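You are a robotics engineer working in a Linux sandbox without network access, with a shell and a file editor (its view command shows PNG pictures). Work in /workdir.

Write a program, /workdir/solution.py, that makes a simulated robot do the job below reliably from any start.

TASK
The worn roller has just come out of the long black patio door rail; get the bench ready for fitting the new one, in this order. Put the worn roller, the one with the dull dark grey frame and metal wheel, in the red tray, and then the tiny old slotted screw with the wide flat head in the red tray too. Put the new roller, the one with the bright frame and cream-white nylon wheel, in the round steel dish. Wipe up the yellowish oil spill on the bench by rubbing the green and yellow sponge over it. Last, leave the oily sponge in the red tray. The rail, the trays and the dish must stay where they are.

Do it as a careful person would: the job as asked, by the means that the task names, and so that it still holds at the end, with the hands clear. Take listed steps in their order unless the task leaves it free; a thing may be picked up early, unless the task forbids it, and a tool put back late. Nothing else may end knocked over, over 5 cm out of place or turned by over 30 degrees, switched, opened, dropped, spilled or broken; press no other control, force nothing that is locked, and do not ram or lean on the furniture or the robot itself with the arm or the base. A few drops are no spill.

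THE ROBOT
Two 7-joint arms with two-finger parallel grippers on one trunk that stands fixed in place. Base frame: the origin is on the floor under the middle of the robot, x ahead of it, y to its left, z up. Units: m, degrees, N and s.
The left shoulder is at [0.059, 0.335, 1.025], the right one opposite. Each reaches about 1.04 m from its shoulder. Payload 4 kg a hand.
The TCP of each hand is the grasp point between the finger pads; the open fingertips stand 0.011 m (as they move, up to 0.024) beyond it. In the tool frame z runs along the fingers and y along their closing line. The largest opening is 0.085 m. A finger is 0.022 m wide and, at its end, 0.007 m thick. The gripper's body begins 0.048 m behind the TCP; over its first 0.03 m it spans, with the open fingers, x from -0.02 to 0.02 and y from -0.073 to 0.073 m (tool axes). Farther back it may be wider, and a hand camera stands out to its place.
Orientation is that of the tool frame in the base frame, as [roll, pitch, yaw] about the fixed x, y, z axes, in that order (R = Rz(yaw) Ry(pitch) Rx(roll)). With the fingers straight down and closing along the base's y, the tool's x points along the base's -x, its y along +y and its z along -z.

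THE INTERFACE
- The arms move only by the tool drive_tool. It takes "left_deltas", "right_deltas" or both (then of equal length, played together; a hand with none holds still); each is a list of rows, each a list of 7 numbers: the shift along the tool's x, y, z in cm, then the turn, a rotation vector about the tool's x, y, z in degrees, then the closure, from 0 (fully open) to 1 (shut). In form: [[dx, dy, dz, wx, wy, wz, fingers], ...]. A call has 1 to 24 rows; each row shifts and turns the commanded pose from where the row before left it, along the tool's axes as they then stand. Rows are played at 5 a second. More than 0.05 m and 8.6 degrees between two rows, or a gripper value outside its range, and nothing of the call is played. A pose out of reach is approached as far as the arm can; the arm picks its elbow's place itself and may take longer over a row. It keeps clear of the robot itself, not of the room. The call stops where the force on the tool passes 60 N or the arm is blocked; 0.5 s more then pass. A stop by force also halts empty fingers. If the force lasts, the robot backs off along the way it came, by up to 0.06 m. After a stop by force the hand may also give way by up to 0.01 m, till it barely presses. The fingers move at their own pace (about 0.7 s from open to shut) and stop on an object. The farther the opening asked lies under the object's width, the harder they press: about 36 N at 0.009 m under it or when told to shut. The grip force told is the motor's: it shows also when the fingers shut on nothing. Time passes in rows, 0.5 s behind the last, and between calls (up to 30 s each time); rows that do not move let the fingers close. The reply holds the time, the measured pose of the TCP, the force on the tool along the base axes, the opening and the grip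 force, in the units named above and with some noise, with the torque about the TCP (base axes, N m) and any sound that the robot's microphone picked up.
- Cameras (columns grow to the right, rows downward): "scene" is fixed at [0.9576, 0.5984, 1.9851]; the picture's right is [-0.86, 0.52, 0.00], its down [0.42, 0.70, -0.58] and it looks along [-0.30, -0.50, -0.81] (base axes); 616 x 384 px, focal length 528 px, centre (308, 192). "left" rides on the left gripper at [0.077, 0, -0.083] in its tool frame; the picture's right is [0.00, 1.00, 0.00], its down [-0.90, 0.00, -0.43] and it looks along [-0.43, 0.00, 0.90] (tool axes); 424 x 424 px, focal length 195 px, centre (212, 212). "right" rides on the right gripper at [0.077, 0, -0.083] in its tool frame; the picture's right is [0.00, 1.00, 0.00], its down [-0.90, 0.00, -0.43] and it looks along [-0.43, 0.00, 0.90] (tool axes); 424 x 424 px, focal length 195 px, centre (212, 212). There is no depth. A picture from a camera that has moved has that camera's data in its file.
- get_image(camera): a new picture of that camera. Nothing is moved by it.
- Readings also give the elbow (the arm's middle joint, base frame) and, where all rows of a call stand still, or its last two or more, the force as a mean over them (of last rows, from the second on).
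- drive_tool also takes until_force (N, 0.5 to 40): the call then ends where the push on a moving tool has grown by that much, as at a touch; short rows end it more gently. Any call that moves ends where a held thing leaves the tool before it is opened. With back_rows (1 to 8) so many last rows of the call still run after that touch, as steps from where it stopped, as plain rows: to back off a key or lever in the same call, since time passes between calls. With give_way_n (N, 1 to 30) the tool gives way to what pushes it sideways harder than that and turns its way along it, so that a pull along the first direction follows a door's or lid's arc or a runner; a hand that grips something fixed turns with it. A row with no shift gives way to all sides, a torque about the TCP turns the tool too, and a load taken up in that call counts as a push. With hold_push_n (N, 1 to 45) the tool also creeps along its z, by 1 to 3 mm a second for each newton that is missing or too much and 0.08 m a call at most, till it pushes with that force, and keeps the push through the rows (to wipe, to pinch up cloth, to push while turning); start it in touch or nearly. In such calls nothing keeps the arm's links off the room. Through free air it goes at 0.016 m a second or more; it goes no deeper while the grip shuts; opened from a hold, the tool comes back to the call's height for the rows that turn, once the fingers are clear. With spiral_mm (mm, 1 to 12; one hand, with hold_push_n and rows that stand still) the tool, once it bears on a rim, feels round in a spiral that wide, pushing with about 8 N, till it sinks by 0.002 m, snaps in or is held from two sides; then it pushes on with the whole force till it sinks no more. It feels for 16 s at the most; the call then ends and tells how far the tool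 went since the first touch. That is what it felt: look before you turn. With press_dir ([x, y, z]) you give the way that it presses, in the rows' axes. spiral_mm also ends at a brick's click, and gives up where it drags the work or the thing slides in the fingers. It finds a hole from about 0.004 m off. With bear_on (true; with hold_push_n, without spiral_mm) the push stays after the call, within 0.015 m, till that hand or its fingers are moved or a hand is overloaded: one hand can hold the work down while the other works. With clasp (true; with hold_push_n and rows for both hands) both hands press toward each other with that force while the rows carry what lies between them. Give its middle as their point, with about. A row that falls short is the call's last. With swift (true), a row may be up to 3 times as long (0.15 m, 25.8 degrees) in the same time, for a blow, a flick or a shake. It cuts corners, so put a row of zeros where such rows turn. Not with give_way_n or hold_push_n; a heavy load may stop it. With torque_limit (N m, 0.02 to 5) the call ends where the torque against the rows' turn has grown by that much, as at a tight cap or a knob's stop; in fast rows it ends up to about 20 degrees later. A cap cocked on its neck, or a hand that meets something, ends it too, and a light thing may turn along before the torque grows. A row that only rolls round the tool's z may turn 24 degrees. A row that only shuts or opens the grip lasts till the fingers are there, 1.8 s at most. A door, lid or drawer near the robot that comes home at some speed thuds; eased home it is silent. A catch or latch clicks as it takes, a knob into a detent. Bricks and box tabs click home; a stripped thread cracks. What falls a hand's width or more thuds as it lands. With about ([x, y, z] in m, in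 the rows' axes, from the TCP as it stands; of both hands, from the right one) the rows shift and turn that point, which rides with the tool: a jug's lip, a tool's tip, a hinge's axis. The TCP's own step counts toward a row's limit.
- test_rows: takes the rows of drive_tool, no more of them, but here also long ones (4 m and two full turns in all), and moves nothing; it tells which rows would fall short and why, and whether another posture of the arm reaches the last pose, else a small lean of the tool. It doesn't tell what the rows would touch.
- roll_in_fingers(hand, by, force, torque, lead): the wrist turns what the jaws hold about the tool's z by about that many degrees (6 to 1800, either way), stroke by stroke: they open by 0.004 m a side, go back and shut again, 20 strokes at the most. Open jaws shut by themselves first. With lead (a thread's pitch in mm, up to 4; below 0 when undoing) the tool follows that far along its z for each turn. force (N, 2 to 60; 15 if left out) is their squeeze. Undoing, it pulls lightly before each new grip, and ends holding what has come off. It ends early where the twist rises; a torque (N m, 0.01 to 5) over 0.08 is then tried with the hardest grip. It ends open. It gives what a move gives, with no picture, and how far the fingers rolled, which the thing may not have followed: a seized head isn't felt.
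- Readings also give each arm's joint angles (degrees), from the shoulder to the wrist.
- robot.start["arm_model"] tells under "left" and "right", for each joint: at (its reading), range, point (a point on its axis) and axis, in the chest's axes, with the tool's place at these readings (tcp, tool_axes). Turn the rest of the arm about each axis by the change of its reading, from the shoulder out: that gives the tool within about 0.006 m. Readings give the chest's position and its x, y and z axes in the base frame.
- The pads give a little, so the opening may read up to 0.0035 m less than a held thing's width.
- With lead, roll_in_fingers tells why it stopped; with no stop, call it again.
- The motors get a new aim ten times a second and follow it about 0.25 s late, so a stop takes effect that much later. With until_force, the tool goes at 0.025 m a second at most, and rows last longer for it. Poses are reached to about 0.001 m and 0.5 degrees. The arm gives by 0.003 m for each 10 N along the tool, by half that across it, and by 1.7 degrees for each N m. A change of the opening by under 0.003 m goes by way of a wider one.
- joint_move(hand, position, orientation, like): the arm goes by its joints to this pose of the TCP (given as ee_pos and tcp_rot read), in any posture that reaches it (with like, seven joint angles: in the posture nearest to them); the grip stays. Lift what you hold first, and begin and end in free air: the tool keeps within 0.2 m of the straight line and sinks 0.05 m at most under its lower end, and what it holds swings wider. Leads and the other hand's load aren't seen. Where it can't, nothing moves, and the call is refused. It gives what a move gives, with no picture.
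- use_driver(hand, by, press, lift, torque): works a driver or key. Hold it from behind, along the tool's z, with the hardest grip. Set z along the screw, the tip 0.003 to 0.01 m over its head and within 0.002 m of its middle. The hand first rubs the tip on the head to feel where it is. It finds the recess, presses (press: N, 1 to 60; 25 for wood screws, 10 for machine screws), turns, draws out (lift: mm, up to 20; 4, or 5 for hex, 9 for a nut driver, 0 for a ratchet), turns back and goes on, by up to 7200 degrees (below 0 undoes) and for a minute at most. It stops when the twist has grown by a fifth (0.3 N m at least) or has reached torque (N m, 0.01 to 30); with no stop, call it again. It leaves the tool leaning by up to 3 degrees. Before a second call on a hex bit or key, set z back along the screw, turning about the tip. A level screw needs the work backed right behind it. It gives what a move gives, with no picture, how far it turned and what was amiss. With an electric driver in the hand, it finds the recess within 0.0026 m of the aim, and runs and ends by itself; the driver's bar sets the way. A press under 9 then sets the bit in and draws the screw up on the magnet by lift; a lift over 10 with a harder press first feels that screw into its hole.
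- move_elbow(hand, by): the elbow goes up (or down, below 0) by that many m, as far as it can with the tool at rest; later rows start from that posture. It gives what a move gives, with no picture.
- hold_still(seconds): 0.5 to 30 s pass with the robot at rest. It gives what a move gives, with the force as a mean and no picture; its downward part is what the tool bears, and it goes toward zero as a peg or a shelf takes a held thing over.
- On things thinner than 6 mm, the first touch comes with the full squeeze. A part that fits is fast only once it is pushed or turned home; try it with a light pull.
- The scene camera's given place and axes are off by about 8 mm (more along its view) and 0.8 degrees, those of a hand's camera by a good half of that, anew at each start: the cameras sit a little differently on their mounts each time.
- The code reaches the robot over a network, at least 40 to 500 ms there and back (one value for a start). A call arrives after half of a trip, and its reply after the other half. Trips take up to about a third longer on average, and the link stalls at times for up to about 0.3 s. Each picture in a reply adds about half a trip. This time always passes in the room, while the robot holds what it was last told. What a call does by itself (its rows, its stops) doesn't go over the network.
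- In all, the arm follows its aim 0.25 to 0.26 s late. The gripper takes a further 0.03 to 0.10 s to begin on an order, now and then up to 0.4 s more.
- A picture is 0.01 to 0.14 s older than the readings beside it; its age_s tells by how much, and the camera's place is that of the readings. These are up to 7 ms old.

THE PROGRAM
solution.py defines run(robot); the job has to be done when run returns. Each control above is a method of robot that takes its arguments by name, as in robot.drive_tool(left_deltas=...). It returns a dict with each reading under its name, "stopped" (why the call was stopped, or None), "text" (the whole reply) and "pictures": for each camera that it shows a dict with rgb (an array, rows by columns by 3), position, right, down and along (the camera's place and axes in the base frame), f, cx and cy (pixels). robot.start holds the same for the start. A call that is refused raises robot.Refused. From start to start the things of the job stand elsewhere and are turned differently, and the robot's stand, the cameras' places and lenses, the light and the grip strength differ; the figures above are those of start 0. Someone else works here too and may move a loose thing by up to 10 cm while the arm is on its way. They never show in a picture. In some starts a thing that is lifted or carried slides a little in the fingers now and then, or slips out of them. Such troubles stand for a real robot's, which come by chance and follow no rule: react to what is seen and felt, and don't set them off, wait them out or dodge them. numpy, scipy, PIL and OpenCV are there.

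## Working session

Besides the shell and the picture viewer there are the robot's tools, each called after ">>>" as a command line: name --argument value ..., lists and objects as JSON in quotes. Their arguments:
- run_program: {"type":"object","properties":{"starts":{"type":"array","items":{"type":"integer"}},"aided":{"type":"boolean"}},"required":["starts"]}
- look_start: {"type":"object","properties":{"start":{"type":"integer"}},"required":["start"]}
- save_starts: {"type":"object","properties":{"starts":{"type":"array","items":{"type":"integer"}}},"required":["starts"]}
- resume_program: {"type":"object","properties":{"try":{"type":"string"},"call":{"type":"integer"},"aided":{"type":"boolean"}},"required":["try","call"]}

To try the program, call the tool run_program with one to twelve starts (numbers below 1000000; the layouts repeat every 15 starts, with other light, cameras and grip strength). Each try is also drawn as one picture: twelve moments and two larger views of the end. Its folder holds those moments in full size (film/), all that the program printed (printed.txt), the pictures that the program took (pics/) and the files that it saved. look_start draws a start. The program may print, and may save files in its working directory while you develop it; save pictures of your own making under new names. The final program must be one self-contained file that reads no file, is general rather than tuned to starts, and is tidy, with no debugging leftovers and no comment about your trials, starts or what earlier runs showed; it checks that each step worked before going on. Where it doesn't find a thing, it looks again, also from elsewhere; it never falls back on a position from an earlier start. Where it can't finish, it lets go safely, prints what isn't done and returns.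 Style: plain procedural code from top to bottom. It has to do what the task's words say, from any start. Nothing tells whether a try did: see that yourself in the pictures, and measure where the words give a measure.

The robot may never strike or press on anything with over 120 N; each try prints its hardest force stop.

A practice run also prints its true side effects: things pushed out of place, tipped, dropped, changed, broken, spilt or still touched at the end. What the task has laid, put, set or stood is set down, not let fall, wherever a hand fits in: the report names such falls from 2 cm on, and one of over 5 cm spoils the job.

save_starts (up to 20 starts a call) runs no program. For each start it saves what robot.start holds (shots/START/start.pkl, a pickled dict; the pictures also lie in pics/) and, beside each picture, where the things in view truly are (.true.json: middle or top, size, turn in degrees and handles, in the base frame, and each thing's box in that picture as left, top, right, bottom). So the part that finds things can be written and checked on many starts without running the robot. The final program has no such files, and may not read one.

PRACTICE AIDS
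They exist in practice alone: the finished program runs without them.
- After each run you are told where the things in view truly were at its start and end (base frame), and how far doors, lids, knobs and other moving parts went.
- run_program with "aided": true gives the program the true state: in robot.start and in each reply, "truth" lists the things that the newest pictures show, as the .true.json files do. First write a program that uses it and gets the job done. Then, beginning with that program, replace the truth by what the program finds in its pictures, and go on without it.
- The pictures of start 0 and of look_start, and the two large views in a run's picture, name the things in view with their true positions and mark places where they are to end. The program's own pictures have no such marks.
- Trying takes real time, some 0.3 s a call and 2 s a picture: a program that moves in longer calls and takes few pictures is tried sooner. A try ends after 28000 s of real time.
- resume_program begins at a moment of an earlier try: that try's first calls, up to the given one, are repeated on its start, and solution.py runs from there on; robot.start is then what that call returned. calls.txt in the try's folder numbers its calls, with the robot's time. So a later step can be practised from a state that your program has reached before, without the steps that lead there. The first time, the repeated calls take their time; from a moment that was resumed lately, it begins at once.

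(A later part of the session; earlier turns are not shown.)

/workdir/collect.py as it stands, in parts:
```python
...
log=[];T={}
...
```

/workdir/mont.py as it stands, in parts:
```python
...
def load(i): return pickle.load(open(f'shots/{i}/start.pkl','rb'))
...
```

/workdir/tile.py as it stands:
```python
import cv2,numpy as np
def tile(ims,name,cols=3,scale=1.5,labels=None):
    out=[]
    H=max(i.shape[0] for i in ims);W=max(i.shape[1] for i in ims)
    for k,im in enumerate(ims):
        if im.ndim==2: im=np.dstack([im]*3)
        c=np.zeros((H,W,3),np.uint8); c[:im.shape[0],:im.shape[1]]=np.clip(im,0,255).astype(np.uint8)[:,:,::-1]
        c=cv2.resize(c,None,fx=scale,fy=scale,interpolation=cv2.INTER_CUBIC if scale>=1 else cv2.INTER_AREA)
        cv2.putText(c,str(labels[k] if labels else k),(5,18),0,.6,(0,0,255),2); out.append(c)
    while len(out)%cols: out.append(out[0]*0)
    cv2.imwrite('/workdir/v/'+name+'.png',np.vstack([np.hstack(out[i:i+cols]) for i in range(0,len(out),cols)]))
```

>>> run_program --starts '[1,2,4,6,7,9,10,14]' --aided true

```text
start 1: the program ran to its end; ended at 81 s after 45 calls; force stops 0; side effects: sponge was laid on the spill, not wiped over it; picture: runs/008_start1/film.png
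truly, at the start (base frame, m): worn door roller middle [0.307, 0.495, 0.918], turned -25.0 degrees; red scrap tray middle [0.396, 0.707, 0.875], turned -45.0 degrees; old slotted screw middle [0.319, 0.665, 0.868], turned -155.0 degrees; new nylon roller middle [0.768, 0.679, 0.867], turned -18.0 degrees; parts dish middle [0.532, 0.271, 0.882], turned -179.0 degrees; sponge middle [0.53, 0.63, 0.876]; worn wheel at the rail's vice end middle [0.285, 0.496, 0.918], turned to 0.0 degrees (shut 0.0, open 360.0); old hollow rivet middle [0.459, 0.7, 0.866], turned -45.0 degrees; new hollow rivet middle [0.592, 0.689, 0.866], turned -127.0 degrees; blue parts tray middle [0.622, 0.7, 0.868], turned 45.0 degrees; deck board offcut middle [0.215, 0.617, 0.872], turned -45.0 degrees; nylon roller wheel middle [0.745, 0.676, 0.867], turned to -0.0 degrees (shut 0.0, open 360.0); flat screwdriver middle [0.739, 0.464, 0.873], turned -142.0 degrees; driver chuck middle [0.659, 0.124, 0.885], turned to -0.0 degrees (shut 0.0, open 360.0); torque collar middle [0.677, 0.103, 0.885], turned to 80.0 degrees (shut 0.0, open 240.0); direction switch middle [0.69, 0.045, 0.885], slid to 0.014 (shut 0.0, open 0.014)
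truly, at the end (base frame, m): worn door roller middle [0.307, 0.495, 0.918], turned -25.0 degrees; red scrap tray middle [0.396, 0.707, 0.875], turned -45.0 degrees; old slotted screw middle [0.319, 0.665, 0.868], turned -155.0 degrees; new nylon roller middle [0.768, 0.679, 0.867], turned -18.0 degrees; parts dish middle [0.532, 0.271, 0.882], turned -179.0 degrees; sponge middle [0.53, 0.63, 0.876]; worn wheel at the rail's vice end middle [0.285, 0.496, 0.918], turned to 0.0 degrees (shut 0.0, open 360.0); deck board offcut middle [0.215, 0.617, 0.872], turned -45.0 degrees; blue parts tray middle [0.622, 0.7, 0.868], turned 45.0 degrees; patio door rail middle [0.041, 0.777, 0.898], turned -45.0 degrees
truly, parts that move: worn wheel at the rail's vice end turns from 0 (shut) to 360 (open) degrees: 0 at the start, 0 to 0 on the way, 0 at the end; nylon roller wheel turns from 0 (shut) to 360 (open) degrees: -0 at the start, -0 to -0 on the way, -0 at the end; driver chuck turns from 0 (shut) to 360 (open) degrees: -0 at the start, -0 to -0 on the way, -0 at the end; torque collar turns from 0 (shut) to 240 (open) degrees: 80 at the start, 80 to 80 on the way, 80 at the end; direction switch slides from 0 (shut) to 14 (open) mm: 14 at the start, 14 to 14 on the way, 14 at the end; driver trigger slides from 0 (shut) to 8 (open) mm: -0 at the start, -0 to -0 on the way, -0 at the end; orange front battery latch turns from 0 (shut) to 7 (open) degrees: -0 at the start, -0 to -0 on the way, -0 at the end; pliers handle turns from 0 (shut) to 26 (open) degrees: 11 at the start, 11 to 11 on the way, 11 at the end

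start 2: the program ran to its end; ended at 80 s after 45 calls; force stops 0; side effects: sponge was laid on the spill, not wiped over it; picture: runs/008_start2/film.png
truly, at the start (base frame, m): worn door roller middle [0.518, 0.083, 0.918], turned -70.0 degrees; red scrap tray middle [0.73, 0.17, 0.875], turned -90.0 degrees; new nylon roller middle [0.732, -0.133, 0.867], turned -56.0 degrees; parts dish middle [0.51, -0.243, 0.882], turned -167.0 degrees; sponge middle [0.847, -0.142, 0.876]; worn wheel at the rail's vice end middle [0.502, 0.099, 0.918], turned to 0.0 degrees (shut 0.0, open 360.0); deck board offcut middle [0.538, 0.234, 0.872], turned -90.0 degrees; driver chuck middle [0.503, -0.429, 0.885], turned to -0.0 degrees (shut 0.0, open 360.0)
truly, at the end (base frame, m): worn door roller middle [0.518, 0.083, 0.918], turned -70.0 degrees; red scrap tray middle [0.73, 0.17, 0.875], turned -90.0 degrees; old slotted screw middle [0.643, 0.135, 0.868], turned -140.0 degrees; new nylon roller middle [0.732, -0.133, 0.867], turned -56.0 degrees; parts dish middle [0.51, -0.243, 0.882], turned -167.0 degrees; sponge middle [0.847, -0.142, 0.876]; worn wheel at the rail's vice end middle [0.502, 0.099, 0.918], turned to 0.0 degrees (shut 0.0, open 360.0); deck board offcut middle [0.538, 0.234, 0.872], turned -90.0 degrees; nylon roller wheel middle [0.713, -0.121, 0.867], turned to -0.0 degrees (shut 0.0, open 360.0); direction switch middle [0.469, -0.506, 0.885], slid to 0.014 (shut 0.0, open 0.014); torque collar middle [0.501, -0.456, 0.885], turned to 80.0 degrees (shut 0.0, open 240.0); driver chuck middle [0.503, -0.429, 0.885], turned to -0.0 degrees (shut 0.0, open 360.0); cordless driver middle [0.549, -0.52, 0.885], turned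 86.0 degrees; driver trigger middle [0.539, -0.494, 0.885], slid to -0.0 (shut 0.0, open 0.008); blue parts tray middle [0.885, 0.005, 0.868], turned 0.0 degrees; patio door rail middle [0.529, 0.47, 0.898], turned -90.0 degrees
truly, parts that move: worn wheel at the rail's vice end turns from 0 (shut) to 360 (open) degrees: 0 at the start, 0 to 0 on the way, 0 at the end; driver chuck turns from 0 (shut) to 360 (open) degrees: -0 at the start, -0 to -0 on the way, -0 at the end; direction switch slides from 0 (shut) to 14 (open) mm: 14 at the start, 14 to 14 on the way, 14 at the end; torque collar turns from 0 (shut) to 240 (open) degrees: 80 at the start, 80 to 80 on the way, 80 at the end; driver trigger slides from 0 (shut) to 8 (open) mm: -0 at the start, -0 to -0 on the way, -0 at the end; orange front battery latch turns from 0 (shut) to 7 (open) degrees: -0 at the start, -0 to -0 on the way, -0 at the end; nylon roller wheel turns from 0 (shut) to 360 (open) degrees: -0 at the start, -0 to -0 on the way, -0 at the end; pliers handle turns from 0 (shut) to 26 (open) degrees: 11 at the start, 11 to 11 on the way, 11 at the end

start 4: the program ran to its end; ended at 78 s after 45 calls; force stops 0; side effects: sponge was laid on the spill, not wiped over it; picture: runs/008_start4/film.png
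truly, at the start (base frame, m): worn door roller middle [0.468, 0.083, 0.918], turned -70.0 degrees; red scrap tray middle [0.68, 0.17, 0.875], turned -90.0 degrees; old slotted screw middle [0.452, -0.176, 0.868], turned -177.0 degrees; new nylon roller middle [0.927, -0.078, 0.867], turned 150.0 degrees; parts dish middle [0.495, -0.289, 0.882], turned 102.0 degrees; sponge middle [0.726, -0.108, 0.876]; worn wheel at the rail's vice end middle [0.452, 0.099, 0.918], turned to 0.0 degrees (shut 0.0, open 360.0); driver chuck middle [0.453, -0.428, 0.885], turned to -0.0 degrees (shut 0.0, open 360.0); torque collar middle [0.452, -0.456, 0.885], turned to 80.0 degrees (shut 0.0, open 240.0); deck board offcut middle [0.488, 0.234, 0.872], turned -90.0 degrees; direction switch middle [0.419, -0.506, 0.885], slid to 0.014 (shut 0.0, open 0.014); driver trigger middle [0.489, -0.494, 0.885], slid to -0.0 (shut 0.0, open 0.008); cordless driver middle [0.499, -0.52, 0.885], turned 86.0 degrees; orange front battery latch middle [0.593, -0.498, 0.885], turned to -0.0 degrees (shut 0.0, open 7.0); orange-latched battery middle [0.583, -0.526, 0.885], turned 86.0 degrees
truly, at the end (base frame, m): worn door roller middle [0.468, 0.083, 0.918], turned -70.0 degrees; red scrap tray middle [0.68, 0.17, 0.875], turned -90.0 degrees; old slotted screw middle [0.452, -0.176, 0.868], turned -177.0 degrees; new nylon roller middle [0.927, -0.078, 0.867], turned 150.0 degrees; parts dish middle [0.495, -0.289, 0.882], turned 102.0 degrees; sponge middle [0.726, -0.108, 0.876]; worn wheel at the rail's vice end middle [0.452, 0.099, 0.918], turned to 0.0 degrees (shut 0.0, open 360.0); deck board offcut middle [0.488, 0.234, 0.872], turned -90.0 degrees; direction switch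 middle [0.419, -0.506, 0.885], slid to 0.014 (shut 0.0, open 0.014); torque collar middle [0.452, -0.456, 0.885], turned to 80.0 degrees (shut 0.0, open 240.0); driver chuck middle [0.453, -0.428, 0.885], turned to -0.0 degrees (shut 0.0, open 360.0); cordless driver middle [0.499, -0.52, 0.885], turned 86.0 degrees; driver trigger middle [0.489, -0.494, 0.885], slid to -0.0 (shut 0.0, open 0.008); orange-latched battery middle [0.583, -0.526, 0.885], turned 86.0 degrees; blue parts tray middle [0.835, 0.005, 0.868], turned 0.0 degrees; patio door rail middle [0.479, 0.47, 0.898], turned -90.0 degrees
truly, parts that move: worn wheel at the rail's vice end turns from 0 (shut) to 360 (open) degrees: 0 at the start, 0 to 0 on the way, 0 at the end; driver chuck turns from 0 (shut) to 360 (open) degrees: -0 at the start, -0 to -0 on the way, -0 at the end; torque collar turns from 0 (shut) to 240 (open) degrees: 80 at the start, 80 to 80 on the way, 80 at the end; direction switch slides from 0 (shut) to 14 (open) mm: 14 at the start, 14 to 14 on the way, 14 at the end; driver trigger slides from 0 (shut) to 8 (open) mm: -0 at the start, -0 to -0 on the way, -0 at the end; orange front battery latch turns from 0 (shut) to 7 (open) degrees: -0 at the start, -0 to -0 on the way, -0 at the end; nylon roller wheel turns from 0 (shut) to 360 (open) degrees: -0 at the start, -0 to -0 on the way, -0 at the end; pliers handle turns from 0 (shut) to 26 (open) degrees: 11 at the start, 11 to 11 on the way, 11 at the end

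start 6: the program ran to its end; ended at 73 s after 45 calls; force stops 0; side effects: sponge was laid on the spill, not wiped over it; picture: runs/008_start6/film.png
truly, at the start (base frame, m): worn door roller middle [0.468, 0.133, 0.918], turned -70.0 degrees; red scrap tray middle [0.68, 0.22, 0.875], turned -90.0 degrees; new nylon roller middle [0.739, -0.071, 0.867], turned -140.0 degrees; parts dish middle [0.488, -0.228, 0.882], turned -139.0 degrees; sponge middle [0.84, 0.222, 0.876]; worn wheel at the rail's vice end middle [0.452, 0.149, 0.918], turned to 0.0 degrees (shut 0.0, open 360.0); deck board offcut middle [0.488, 0.284, 0.872], turned -90.0 degrees; driver chuck middle [0.453, -0.379, 0.885], turned to -0.0 degrees (shut 0.0, open 360.0); torque collar middle [0.451, -0.406, 0.885], turned to 80.0 degrees (shut 0.0, open 240.0)
truly, at the end (base frame, m): worn door roller middle [0.464, 0.134, 0.918], turned -63.0 degrees; red scrap tray middle [0.68, 0.22, 0.875], turned -90.0 degrees; new nylon roller middle [0.739, -0.071, 0.867], turned -140.0 degrees; parts dish middle [0.488, -0.228, 0.882], turned -139.0 degrees; sponge middle [0.84, 0.222, 0.876]; worn wheel at the rail's vice end middle [0.446, 0.148, 0.918], turned to 0.0 degrees (shut 0.0, open 360.0); deck board offcut middle [0.488, 0.284, 0.872], turned -90.0 degrees; direction switch middle [0.419, -0.456, 0.885], slid to 0.014 (shut 0.0, open 0.014); torque collar middle [0.451, -0.406, 0.885], turned to 80.0 degrees (shut 0.0, open 240.0); cordless driver middle [0.499, -0.47, 0.885], turned 86.0 degrees; driver chuck middle [0.453, -0.379, 0.885], turned to -0.0 degrees (shut 0.0, open 360.0); driver trigger middle [0.489, -0.444, 0.885], slid to -0.0 (shut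 0.0, open 0.008); nylon roller wheel middle [0.749, -0.051, 0.867], turned to -0.0 degrees (shut 0.0, open 360.0); orange-latched battery middle [0.583, -0.476, 0.885], turned 86.0 degrees; orange front battery latch middle [0.593, -0.448, 0.885], turned to -0.0 degrees (shut 0.0, open 7.0); orange rear battery latch middle [0.589, -0.504, 0.885], turned to -0.0 degrees (shut 0.0, open 7.0)
truly, parts that move: worn wheel at the rail's vice end turns from 0 (shut) to 360 (open) degrees: 0 at the start, 0 to 0 on the way, 0 at the end; driver chuck turns from 0 (shut) to 360 (open) degrees: -0 at the start, -0 to -0 on the way, -0 at the end; torque collar turns from 0 (shut) to 240 (open) degrees: 80 at the start, 80 to 80 on the way, 80 at the end; direction switch slides from 0 (shut) to 14 (open) mm: 14 at the start, 14 to 14 on the way, 14 at the end; driver trigger slides from 0 (shut) to 8 (open) mm: -0 at the start, -0 to -0 on the way, -0 at the end; orange front battery latch turns from 0 (shut) to 7 (open) degrees: -0 at the start, -0 to -0 on the way, -0 at the end; nylon roller wheel turns from 0 (shut) to 360 (open) degrees: -0 at the start, -0 to -0 on the way, -0 at the end; pliers handle turns from 0 (shut) to 26 (open) degrees: 11 at the start, 11 to 11 on the way, 11 at the end

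start 7: the program ran to its end; ended at 74 s after 45 calls; force stops 0; side effects: sponge was laid on the spill, not wiped over it; picture: runs/008_start7/film.png
truly, at the start (base frame, m): worn door roller middle [0.518, 0.083, 0.918], turned -70.0 degrees; red scrap tray middle [0.73, 0.17, 0.875], turned -90.0 degrees; old slotted screw middle [0.545, 0.039, 0.868], turned 61.0 degrees; new nylon roller middle [0.82, -0.082, 0.867], turned 26.0 degrees; parts dish middle [0.572, -0.268, 0.882], turned -66.0 degrees; sponge middle [0.909, 0.195, 0.876]; driver chuck middle [0.503, -0.428, 0.885], turned to -0.0 degrees (shut 0.0, open 360.0); worn wheel at the rail's vice end middle [0.502, 0.099, 0.918], turned to 0.0 degrees (shut 0.0, open 360.0); torque collar middle [0.502, -0.456, 0.885], turned to 80.0 degrees (shut 0.0, open 240.0); direction switch middle [0.469, -0.506, 0.885], slid to 0.014 (shut 0.0, open 0.014); driver trigger middle [0.539, -0.494, 0.885], slid to -0.0 (shut 0.0, open 0.008); cordless driver middle [0.549, -0.52, 0.885], turned 86.0 degrees; deck board offcut middle [0.538, 0.234, 0.872], turned -90.0 degrees; orange front battery latch middle [0.643, -0.498, 0.885], turned to -0.0 degrees (shut 0.0, open 7.0)
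truly, at the end (base frame, m): worn door roller middle [0.518, 0.083, 0.918], turned -70.0 degrees; red scrap tray middle [0.73, 0.17, 0.875], turned -90.0 degrees; old slotted screw middle [0.545, 0.039, 0.868], turned 61.0 degrees; new nylon roller middle [0.82, -0.082, 0.867], turned 26.0 degrees; parts dish middle [0.572, -0.268, 0.882], turned -66.0 degrees; sponge middle [0.909, 0.195, 0.876]; worn wheel at the rail's vice end middle [0.502, 0.099, 0.918], turned to 0.0 degrees (shut 0.0, open 360.0); deck board offcut middle [0.538, 0.234, 0.872], turned -90.0 degrees; direction switch middle [0.469, -0.506, 0.885], slid to 0.014 (shut 0.0, open 0.014); torque collar middle [0.502, -0.456, 0.885], turned to 80.0 degrees (shut 0.0, open 240.0); driver chuck middle [0.503, -0.428, 0.885], turned to -0.0 degrees (shut 0.0, open 360.0); cordless driver middle [0.549, -0.52, 0.885], turned 86.0 degrees; driver trigger middle [0.539, -0.494, 0.885], slid to -0.0 (shut 0.0, open 0.008); nylon roller wheel middle [0.805, -0.1, 0.867], turned to -0.0 degrees (shut 0.0, open 360.0); blue parts tray middle [0.885, 0.005, 0.868], turned 0.0 degrees; patio door rail middle [0.529, 0.47, 0.898], turned -90.0 degrees
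truly, parts that move: driver chuck turns from 0 (shut) to 360 (open) degrees: -0 at the start, -0 to -0 on the way, -0 at the end; worn wheel at the rail's vice end turns from 0 (shut) to 360 (open) degrees: 0 at the start, 0 to 0 on the way, 0 at the end; torque collar turns from 0 (shut) to 240 (open) degrees: 80 at the start, 80 to 80 on the way, 80 at the end; direction switch slides from 0 (shut) to 14 (open) mm: 14 at the start, 14 to 14 on the way, 14 at the end; driver trigger slides from 0 (shut) to 8 (open) mm: -0 at the start, -0 to -0 on the way, -0 at the end; orange front battery latch turns from 0 (shut) to 7 (open) degrees: -0 at the start, -0 to -0 on the way, -0 at the end; nylon roller wheel turns from 0 (shut) to 360 (open) degrees: -0 at the start, -0 to -0 on the way, -0 at the end; pliers handle turns from 0 (shut) to 26 (open) degrees: 11 at the start, 11 to 11 on the way, 11 at the end

start 9: the program ran to its end; ended at 70 s after 45 calls; force stops 0; side effects: sponge was laid on the spill, not wiped over it; picture: runs/008_start9/film.png
truly, at the start (base frame, m): worn door roller middle [0.518, 0.133, 0.918], turned -70.0 degrees; red scrap tray middle [0.73, 0.22, 0.875], turned -90.0 degrees; old slotted screw middle [0.484, 0.103, 0.868], turned -33.0 degrees; new nylon roller middle [0.746, -0.341, 0.867], turned 75.0 degrees; parts dish middle [0.575, -0.204, 0.882], turned 33.0 degrees; sponge middle [0.881, -0.054, 0.876]; worn wheel at the rail's vice end middle [0.502, 0.149, 0.918], turned to 0.0 degrees (shut 0.0, open 360.0); deck board offcut middle [0.538, 0.284, 0.872], turned -90.0 degrees; driver chuck middle [0.503, -0.378, 0.885], turned to -0.0 degrees (shut 0.0, open 360.0); torque collar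 middle [0.502, -0.406, 0.885], turned to 80.0 degrees (shut 0.0, open 240.0); patio door rail middle [0.529, 0.52, 0.898], turned -90.0 degrees
truly, at the end (base frame, m): worn door roller middle [0.516, 0.135, 0.918], turned -63.0 degrees; red scrap tray middle [0.73, 0.22, 0.875], turned -90.0 degrees; new nylon roller middle [0.746, -0.341, 0.867], turned 75.0 degrees; parts dish middle [0.575, -0.204, 0.882], turned 33.0 degrees; sponge middle [0.881, -0.054, 0.876]; worn wheel at the rail's vice end middle [0.498, 0.15, 0.918], turned to -0.0 degrees (shut 0.0, open 360.0); deck board offcut middle [0.538, 0.284, 0.872], turned -90.0 degrees; direction switch middle [0.469, -0.456, 0.885], slid to 0.014 (shut 0.0, open 0.014); torque collar middle [0.502, -0.406, 0.885], turned to 80.0 degrees (shut 0.0, open 240.0); driver chuck middle [0.503, -0.378, 0.885], turned to -0.0 degrees (shut 0.0, open 360.0); cordless driver middle [0.549, -0.47, 0.885], turned 86.0 degrees; driver trigger middle [0.539, -0.444, 0.885], slid to -0.0 (shut 0.0, open 0.008); blue parts tray middle [0.885, 0.055, 0.868], turned 0.0 degrees; patio door rail middle [0.529, 0.52, 0.898], turned -90.0 degrees; orange-latched battery middle [0.633, -0.476, 0.885], turned 86.0 degrees
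truly, parts that move: worn wheel at the rail's vice end turns from 0 (shut) to 360 (open) degrees: 0 at the start, 0 to 0 on the way, -0 at the end; driver chuck turns from 0 (shut) to 360 (open) degrees: -0 at the start, -0 to -0 on the way, -0 at the end; torque collar turns from 0 (shut) to 240 (open) degrees: 80 at the start, 80 to 80 on the way, 80 at the end; direction switch slides from 0 (shut) to 14 (open) mm: 14 at the start, 14 to 14 on the way, 14 at the end; driver trigger slides from 0 (shut) to 8 (open) mm: -0 at the start, -0 to -0 on the way, -0 at the end; nylon roller wheel turns from 0 (shut) to 360 (open) degrees: -0 at the start, -0 to -0 on the way, -0 at the end; orange front battery latch turns from 0 (shut) to 7 (open) degrees: -0 at the start, -0 to -0 on the way, -0 at the end; pliers handle turns from 0 (shut) to 26 (open) degrees: 11 at the start, 11 to 11 on the way, 11 at the end

start 10: the program ran to its end; ended at 84 s after 44 calls; force stops 0; side effects: sponge was laid on the spill, not wiped over it; picture: runs/008_start10/film.png
truly, at the start (base frame, m): worn door roller middle [0.568, 0.083, 0.918], turned -70.0 degrees; red scrap tray middle [0.78, 0.17, 0.875], turned -90.0 degrees; new nylon roller middle [0.822, -0.103, 0.867], turned -160.0 degrees; parts dish middle [0.584, -0.263, 0.882], turned -164.0 degrees; sponge middle [0.932, -0.079, 0.876]; driver chuck middle [0.553, -0.428, 0.885], turned to -0.0 degrees (shut 0.0, open 360.0); torque collar middle [0.552, -0.456, 0.885], turned to 80.0 degrees (shut 0.0, open 240.0); patio door rail middle [0.579, 0.47, 0.898], turned -90.0 degrees; direction switch middle [0.519, -0.506, 0.885], slid to 0.014 (shut 0.0, open 0.014); driver trigger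 middle [0.589, -0.494, 0.885], slid to -0.0 (shut 0.0, open 0.008); cordless driver middle [0.599, -0.52, 0.885], turned 86.0 degrees; worn wheel at the rail's vice end middle [0.552, 0.099, 0.918], turned to 0.0 degrees (shut 0.0, open 360.0); deck board offcut middle [0.594, 0.772, 0.872], turned -86.0 degrees
truly, at the end (base frame, m): worn door roller middle [0.568, 0.083, 0.918], turned -70.0 degrees; red scrap tray middle [0.78, 0.17, 0.875], turned -90.0 degrees; old slotted screw middle [0.586, -0.149, 0.868], turned -101.0 degrees; new nylon roller middle [0.822, -0.103, 0.867], turned -160.0 degrees; parts dish middle [0.584, -0.263, 0.882], turned -164.0 degrees; sponge middle [0.932, -0.079, 0.876]; worn wheel at the rail's vice end middle [0.552, 0.099, 0.918], turned to 0.0 degrees (shut 0.0, open 360.0); deck board offcut middle [0.588, 0.234, 0.872], turned -90.0 degrees; direction switch middle [0.519, -0.506, 0.885], slid to 0.014 (shut 0.0, open 0.014); nylon roller wheel middle [0.838, -0.087, 0.867], turned to -0.0 degrees (shut 0.0, open 360.0); torque collar middle [0.552, -0.456, 0.885], turned to 80.0 degrees (shut 0.0, open 240.0); driver chuck middle [0.553, -0.428, 0.885], turned to -0.0 degrees (shut 0.0, open 360.0); cordless driver middle [0.599, -0.52, 0.885], turned 86.0 degrees; driver trigger middle [0.589, -0.494, 0.885], slid to -0.0 (shut 0.0, open 0.008); blue parts tray middle [0.935, 0.005, 0.868], turned 0.0 degrees; patio door rail middle [0.579, 0.47, 0.898], turned -90.0 degrees
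truly, parts that move: driver chuck turns from 0 (shut) to 360 (open) degrees: -0 at the start, -0 to -0 on the way, -0 at the end; torque collar turns from 0 (shut) to 240 (open) degrees: 80 at the start, 80 to 80 on the way, 80 at the end; direction switch slides from 0 (shut) to 14 (open) mm: 14 at the start, 14 to 14 on the way, 14 at the end; driver trigger slides from 0 (shut) to 8 (open) mm: -0 at the start, -0 to -0 on the way, -0 at the end; worn wheel at the rail's vice end turns from 0 (shut) to 360 (open) degrees: 0 at the start, 0 to 0 on the way, 0 at the end; orange front battery latch turns from 0 (shut) to 7 (open) degrees: -0 at the start, -0 to -0 on the way, -0 at the end; nylon roller wheel turns from 0 (shut) to 360 (open) degrees: -0 at the start, -0 to -0 on the way, -0 at the end; pliers handle turns from 0 (shut) to 26 (open) degrees: 11 at the start, 11 to 11 on the way, 11 at the end

start 14: the program ran to its end; ended at 91 s after 45 calls; force stops 0; side effects: sponge was laid on the spill, not wiped over it; picture: runs/008_start14/film.png
truly, at the start (base frame, m): worn door roller middle [0.568, 0.133, 0.918], turned -70.0 degrees; red scrap tray middle [0.78, 0.22, 0.875], turned -90.0 degrees; old slotted screw middle [0.517, 0.036, 0.868], turned 93.0 degrees; new nylon roller middle [0.993, -0.087, 0.867], turned 128.0 degrees; parts dish middle [0.576, -0.211, 0.882], turned -73.0 degrees; sponge middle [0.82, 0.07, 0.876]; worn wheel at the rail's vice end middle [0.552, 0.149, 0.918], turned to 0.0 degrees (shut 0.0, open 360.0); deck board offcut middle [0.588, 0.284, 0.872], turned -90.0 degrees; patio door rail middle [0.579, 0.52, 0.898], turned -90.0 degrees; driver chuck middle [0.553, -0.379, 0.885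], turned to -0.0 degrees (shut 0.0, open 360.0)
truly, at the end (base frame, m): worn door roller middle [0.568, 0.133, 0.918], turned -70.0 degrees; red scrap tray middle [0.78, 0.22, 0.875], turned -90.0 degrees; new nylon roller middle [0.993, -0.087, 0.867], turned 128.0 degrees; parts dish middle [0.576, -0.211, 0.882], turned -73.0 degrees; sponge middle [0.82, 0.07, 0.876]; worn wheel at the rail's vice end middle [0.552, 0.149, 0.918], turned to 0.0 degrees (shut 0.0, open 360.0); deck board offcut middle [0.588, 0.284, 0.872], turned -90.0 degrees; direction switch middle [0.519, -0.456, 0.885], slid to 0.014 (shut 0.0, open 0.014); torque collar middle [0.551, -0.406, 0.885], turned to 80.0 degrees (shut 0.0, open 240.0); driver chuck middle [0.553, -0.379, 0.885], turned to -0.0 degrees (shut 0.0, open 360.0); cordless driver middle [0.599, -0.47, 0.885], turned 86.0 degrees; driver trigger middle [0.589, -0.444, 0.885], slid to -0.0 (shut 0.0, open 0.008); blue parts tray middle [0.935, 0.055, 0.868], turned 0.0 degrees; patio door rail middle [0.579, 0.52, 0.898], turned -90.0 degrees; orange-latched battery middle [0.683, -0.476, 0.885], turned 86.0 degrees; orange front battery latch middle [0.693, -0.448, 0.885], turned to -0.0 degrees (shut 0.0, open 7.0)
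truly, parts that move: worn wheel at the rail's vice end turns from 0 (shut) to 360 (open) degrees: 0 at the start, 0 to 0 on the way, 0 at the end; driver chuck turns from 0 (shut) to 360 (open) degrees: -0 at the start, -0 to -0 on the way, -0 at the end; direction switch slides from 0 (shut) to 14 (open) mm: 14 at the start, 14 to 14 on the way, 14 at the end; torque collar turns from 0 (shut) to 240 (open) degrees: 80 at the start, 80 to 80 on the way, 80 at the end; driver trigger slides from 0 (shut) to 8 (open) mm: -0 at the start, -0 to -0 on the way, -0 at the end; orange front battery latch turns from 0 (shut) to 7 (open) degrees: -0 at the start, -0 to -0 on the way, -0 at the end; nylon roller wheel turns from 0 (shut) to 360 (open) degrees: -0 at the start, -0 to -0 on the way, -0 at the end; pliers handle turns from 0 (shut) to 26 (open) degrees: 11 at the start, 11 to 11 on the way, 11 at the end
```

```bash
cd /workdir; cat > cal.py <<'E'
import pickle,cv2,glob,time,sys,numpy as np
from scipy.spatial.transform import Rotation as Rot
from scipy.optimize import least_squares
from tile import tile
BENCH=0.86
def mk(p): return dict(rgb=p['rgb'],C=np.array(p['position'],float),R=np.array([p['right'],p['down'],p['along']],float).T,f=p['f'],c=np.array([p['cx'],p['cy']])-0.5,cam=p['cam'],tag=p['tag'],truth=p['truth'])
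def adj(v,m):
    return dict(v,C=v['C']+v['R']@m[:3],R=v['R']@Rot.from_rotvec(m[3:6]).as_matrix(),f=v['f']*(1+(m[6] if len(m)>6 else 0)))
def project(v,P):
    q=(P-v['C'])@v['R']; return v['c']+v['f']*q[...,:2]/np.maximum(q[...,2:],1e-3)
def rays(v,px):
    d=np.concatenate([(px-v['c'])/v['f'],np.ones(px.shape[:-1]+(1,))],-1)@v['R'].T
    return d/np.linalg.norm(d,axis=-1,keepdims=True)
def grid(c,half,res,z):
    n=int(round(half/res)); a=np.arange(-n,n+1)*res
    return np.stack(np.broadcast_arrays(c[0]+a[None,:],c[1]+a[:,None],z),-1)
def sample(v,img,P):
    return cv2.remap(img,project(v,P).astype(np.float32),None,cv2.INTER_LINEAR)
MASK=np.full((424,424),255,np.uint8)
cv2.fillPoly(MASK,[np.array([[0,305],[70,290],[105,240],[160,240],[160,300],[135,350],[289,350],[264,300],[264,240],[319,240],[354,290],[424,305],[424,424],[0,424]])],0)
def matches(views,centre):
    P=grid(centre,0.55,0.001,BENCH+0.01); sift=cv2.SIFT_create(800,contrastThreshold=0.02); F=[]
    for v in views:
        g=sample(v,cv2.cvtColor(v['rgb'],cv2.COLOR_RGB2GRAY),P); m=sample(v,MASK,P)
        m[np.linalg.norm(P[...,:2]-v['C'][:2],axis=-1)>1.3*(v['C'][2]-BENCH)]=0
        m=cv2.erode((m==255).astype(np.uint8),np.ones((15,15),np.uint8))
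        k=list({p.pt:p for p in sift.detect(g,m) if p.size<14}.values())
        for p in k: p.angle=0
        k,d=sift.compute(g,k)
        xy=np.array([p.pt for p in k])-0.25
        W=P[0,0]+np.c_[xy*0.001,np.zeros(len(xy))]
        F.append((W,d,project(v,W)))
    M=[]
    for i in range(len(views)):
        for j in range(i):
            (Wa,da,pa),(Wb,db,pb)=F[i],F[j]
            D=np.sqrt(np.maximum((da**2).sum(1)[:,None]+(db**2).sum(1)-2*da@db.T,0))
            D[np.linalg.norm(Wa[:,None]-Wb,axis=-1)>0.06]=1e3
            b=D.argmin(1); a=np.arange(len(b)); s=np.sort(D,1)
            ok=(D.argmin(0)[b]==a)&(s[:,0]<220)&(s[:,0]<0.8*s[:,1])
            if ok.any(): M.append((i,j,pa[ok],pb[b[ok]]))
    return M
def gaps(views,M,x,n=6,pts=False):
    V=[adj(v,x[:n] if v['cam']=='left' else x[n:]) for v in views]; out=[];Q=[]
    for i,j,pa,pb in M:
        a,b=rays(V[i],pa),rays(V[j],pb); t=V[j]['C']-V[i]['C']
        na,nb=np.cross(t,a),np.cross(t,b)
        out.append((na*b).sum(1)/np.sqrt((na**2).sum(1)+(nb**2).sum(1))*195)
        if pts:
            c=np.cross(a,b); Q.append(V[i]['C']+a*((nb*c).sum(1)/(c*c).sum(1))[:,None])
    return (np.concatenate(out),np.concatenate(Q)) if pts else np.concatenate(out)
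def calibrate(views,M,n=6):
    sig=np.array(([0.005,0.005,0.008,0.008,0.008,0.008,0.02][:n])*2); x=np.zeros(2*n)
    for s in (4,1.5,0.6,0.35):
        f=lambda x:(lambda r:np.r_[np.sign(r)*np.sqrt(np.log1p((r/s)**2)),x/sig])(gaps(views,M,x,n))
        r=least_squares(f,x,x_scale=sig,max_nfev=15); x=r.x
    return x,np.sqrt(np.diag(np.linalg.inv(r.jac.T@r.jac)))
if __name__=='__main__':
    np.set_printoptions(precision=1,suppress=True,linewidth=200); ims=[]
    for d in sorted(glob.glob('runs/008*'))+['runs/003_start13']:
        L=[mk(p) for p in pickle.load(open(d+'/log.pkl','rb'))]
        V=[v for v in L if v['cam']!='scene' and v['tag'] in('survey','start')]
        t=time.time(); M=matches(V,np.mean([v['C'] for v in V],0)); t1=time.time()-t
        x,sd=calibrate(V,M); x7,_=calibrate(V,M,7)
        r,Q=gaps(V,M,x,pts=True); ok=abs(r)<0.5
        h=np.histogram(Q[ok,2],np.arange(0.8495,0.88,0.002))[0]
        print(d[5:],len(r),ok.sum(),round(t1,1),round(time.time()-t,1),x*1000,'f',x7[[6,13]]*1000);print('      sd',sd*1000,h)
        pickle.dump([adj(v,x[:6] if v['cam']=='left' else x[6:]) if v['cam']!='scene' else v for v in L],open(d+'/cal.pkl','wb'))
        for k,cam in enumerate(['left','right']):
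            v=[v for v in V if v['cam']==cam and v['tag']=='survey'][2]
            a=np.radians(25.5); t=adj(dict(v,C=np.array([0.077,0,-0.083]),R=np.array([[0,1,0],[-np.cos(a),0,-np.sin(a)],[-np.sin(a),0,np.cos(a)]]).T),x[6*k:6*k+6])
            for s in(-1,1):
                p=project(t,np.array([[0.011,s*0.0427,-0.02],[0.011,s*0.0427,0.011],[0.011,s*0.0497,0.011],[0.011,s*0.0497,-0.02]]))
                o=np.round(p[1]).astype(int)-20
                im=cv2.resize(v['rgb'][o[1]:o[1]+40,o[0]:o[0]+40],None,fx=4,fy=4,interpolation=cv2.INTER_CUBIC)
                cv2.polylines(im,[np.round(((p-o+.5)*4-.5)*16).astype(np.int32)],False,(255,0,0),1,cv2.LINE_AA,4); ims.append(im)
    tile(ims,'a',12,1)
E
python3 cal.py
```

```text
008_start1 226 120 4.0 6.3 [-1.6 -3.1  4.2  5.5  1.   3.8  2.2  3.6  4.4  1.2  0.6  1.5] f [ 2.5 11.8]
      sd [0.5 0.6 0.8 2.1 1.4 0.8 0.6 1.2 0.9 3.  1.7 1.2] [ 0  4  0  1  6 15  6  0  4  4  2  1  6  0  1]
008_start10 177 100 3.7 6.2 [ -1.    0.1  -3.2   0.7  11.9  -6.4   2.4  -4.3 -10.8   2.3  -5.1   2.1] f [ 7.9 -4.8]
      sd [0.9 0.6 0.8 1.9 2.5 0.7 0.9 0.7 0.9 2.2 2.5 0.9] [ 2  0  2  0  1  2 10  3  8  3  7  4  2  7  0]
008_start14 216 127 4.0 5.9 [  2.7   0.9  -2.   -2.8   0.3  -4.4   2.5   5.3  -0.5   8.  -13.9 -10.9] f [ 0.2 -4.1]
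      sd [0.5 0.5 1.  1.7 1.3 0.8 0.6 0.6 1.  1.7 1.5 0.8] [ 1  1  3  0  5 12  9  7  6  8  7  3  1  0  1]
008_start2 237 135 4.1 6.4 [-2.2  0.1 -0.2 -3.4  3.7 -6.3 -3.2 -3.7 -1.8 -1.7 -2.  -4.1] f [7.  4.8]
      sd [0.5 0.6 1.  1.6 1.4 0.7 0.5 0.6 1.  1.6 1.4 0.8] [1 0 1 3 5 6 6 5 7 7 5 4 1 4 4]
008_start4 273 155 4.2 6.9 [ 0.6  3.1 -2.5 -8.9  3.6 -2.8 -2.3  2.2 -1.4  4.2  2.9 -4.7] f [1.3 7.6]
      sd [0.5 0.5 1.  1.5 1.3 0.8 0.5 0.6 1.1 1.6 1.2 0.9] [ 2  0  3  6  6  4 10  9  8  3  2  2  1  1  1]
008_start6 188 112 4.1 6.3 [  2.3   2.   11.3  -5.3  -2.2  -3.9   1.1   4.  -10.3   6.6  -3.5   4.8] f [14.2  4.5]
      sd [0.6 0.6 1.1 1.6 1.7 0.9 0.5 0.6 1.2 1.6 1.2 0.9] [0 0 3 1 6 4 4 7 6 2 3 1 2 1 1]
008_start7 179 97 3.9 6.3 [-2.9  2.7  6.2  0.7 -2.2  3.   2.2  0.4  2.8 -2.9  1.8 -0.9] f [ 13.4 -11.4]
      sd [0.7 0.5 1.3 1.5 1.8 0.8 0.9 0.6 1.4 1.8 2.3 1. ] [1 1 1 2 2 9 9 3 8 4 2 0 0 1 1]
008_start9 216 123 4.2 6.7 [ -2.8   0.8   0.2   1.4  -6.5   8.6  -0.5  -3.1 -12.5  -1.8   0.    1.8] f [ 8.4 -5.2]
      sd [0.5 0.6 1.1 1.9 1.3 0.7 0.6 0.7 1.2 1.7 1.3 0.8] [0 1 0 0 1 1 6 7 5 2 6 2 1 3 2]
003_start13 195 103 4.7 7.5 [-0.7 -3.3  5.3 -1.  -7.8  1.9 -2.7 -5.5  4.7 -7.4  9.2  3.6] f [13.8 -1.1]
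      sd [0.8 0.9 0.9 2.5 2.4 0.9 0.6 1.1 0.8 3.3 1.8 0.9] [ 1  0  0  0  2 14  5  5  0  5  5  4  6  1  0]
```

View /workdir/v/a.png

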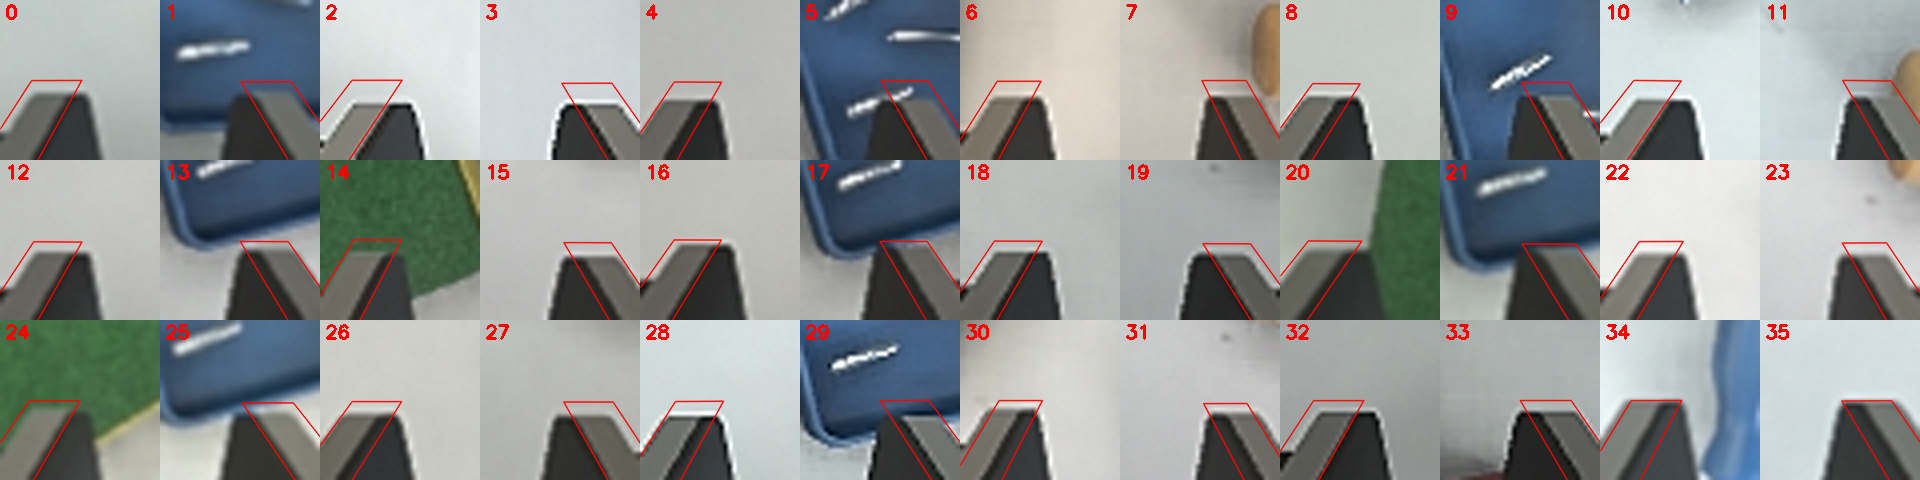

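```bash
cd /workdir; cat > rect.py <<'E'
from cal import *
def truth(L,name,upto=99):
    t=None
    for v in L[:upto+1]:
        for x in v['truth']:
            if x['name']==name: t=x
    return t
if __name__=='__main__':
  ims=[]
  for name,z,half,res in(('new nylon roller',0.873,0.045,0.00015),('worn door roller',0.925,0.045,0.00015)):
    acc=[]
    for d in sorted(glob.glob('runs/008*')):
        L=pickle.load(open(d+'/cal.pkl','rb'))
        for k,v in enumerate(L):
            if v['tag']!=name: continue
            t=truth(L,name,k); P=grid([0,0],half,res,0)@Rot.from_euler('z',t['yaw'],degrees=True).as_matrix().T+[*t['centre'][:2],z]
            acc.append(sample(v,v['rgb'],P))
    for im in (np.median(acc,0).astype(np.uint8),acc[5],acc[13]):
        im=im.copy()
        for k in range(-4,5):
            for j in range(-4,5): cv2.circle(im,(int(300+k*66.67),int(300+j*66.67)),3 if k==j==0 else 1,(255,0,0),-1)
        ims.append(im)
  tile(ims,'a',3,1)
E
python3 rect.py
```

```text
(no output)
```

View /workdir/v/a.png

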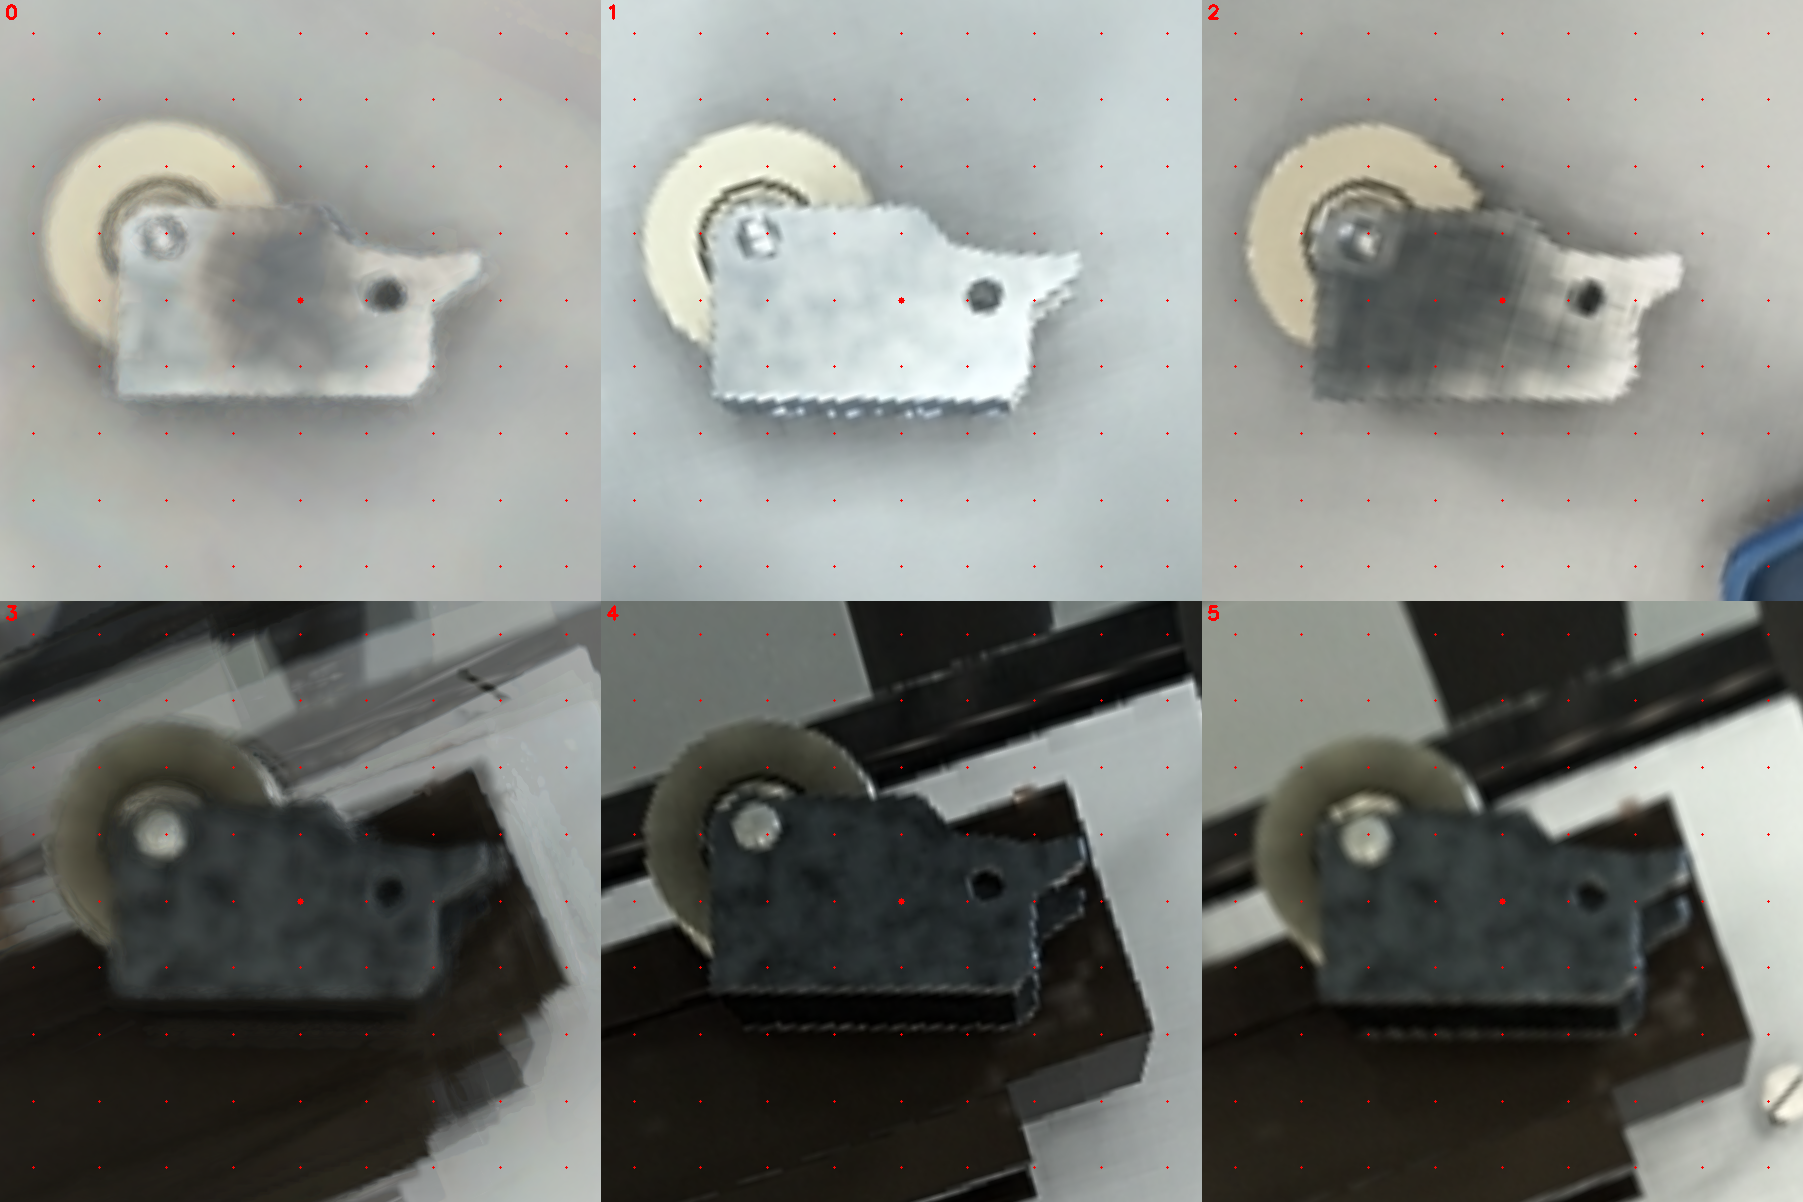

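```bash
cd /workdir
cat > ortho.py <<'E'
from rect import *
ims=[]
for d in ('runs/008_start9','runs/008_start14'):
    L=pickle.load(open(d+'/cal.pkl','rb')); V=[v for v in L if v['tag']=='survey']
    w=truth(L,'worn door roller',5)['centre']; di=truth(L,'parts dish')['centre'];sd=truth(L,'flat screwdriver')['centre']
    for c,z in(([w[0]+0.011,w[1]+0.05],0.912),(di,0.903),(sd,0.874)):
        P=grid(c,0.12,0.0004,z); A=[]
        for v in V:
            im=sample(v,v['rgb'],P).astype(np.float32); im[sample(v,MASK,P)<255]=np.nan; A.append(im)
        im=np.nan_to_num(np.nanmean(A,0)); im=(255*(im/255)**0.7).astype(np.uint8)
        for k in range(-5,6):
            for j in range(-5,6): cv2.circle(im,(300+k*50,300+j*50),3 if k==j==0 else 1,(255,0,0),-1)
        ims.append(im)
tile(ims,'a',3,1)
E
python3 ortho.py 2>/dev/null
```

```text
(no output)
```

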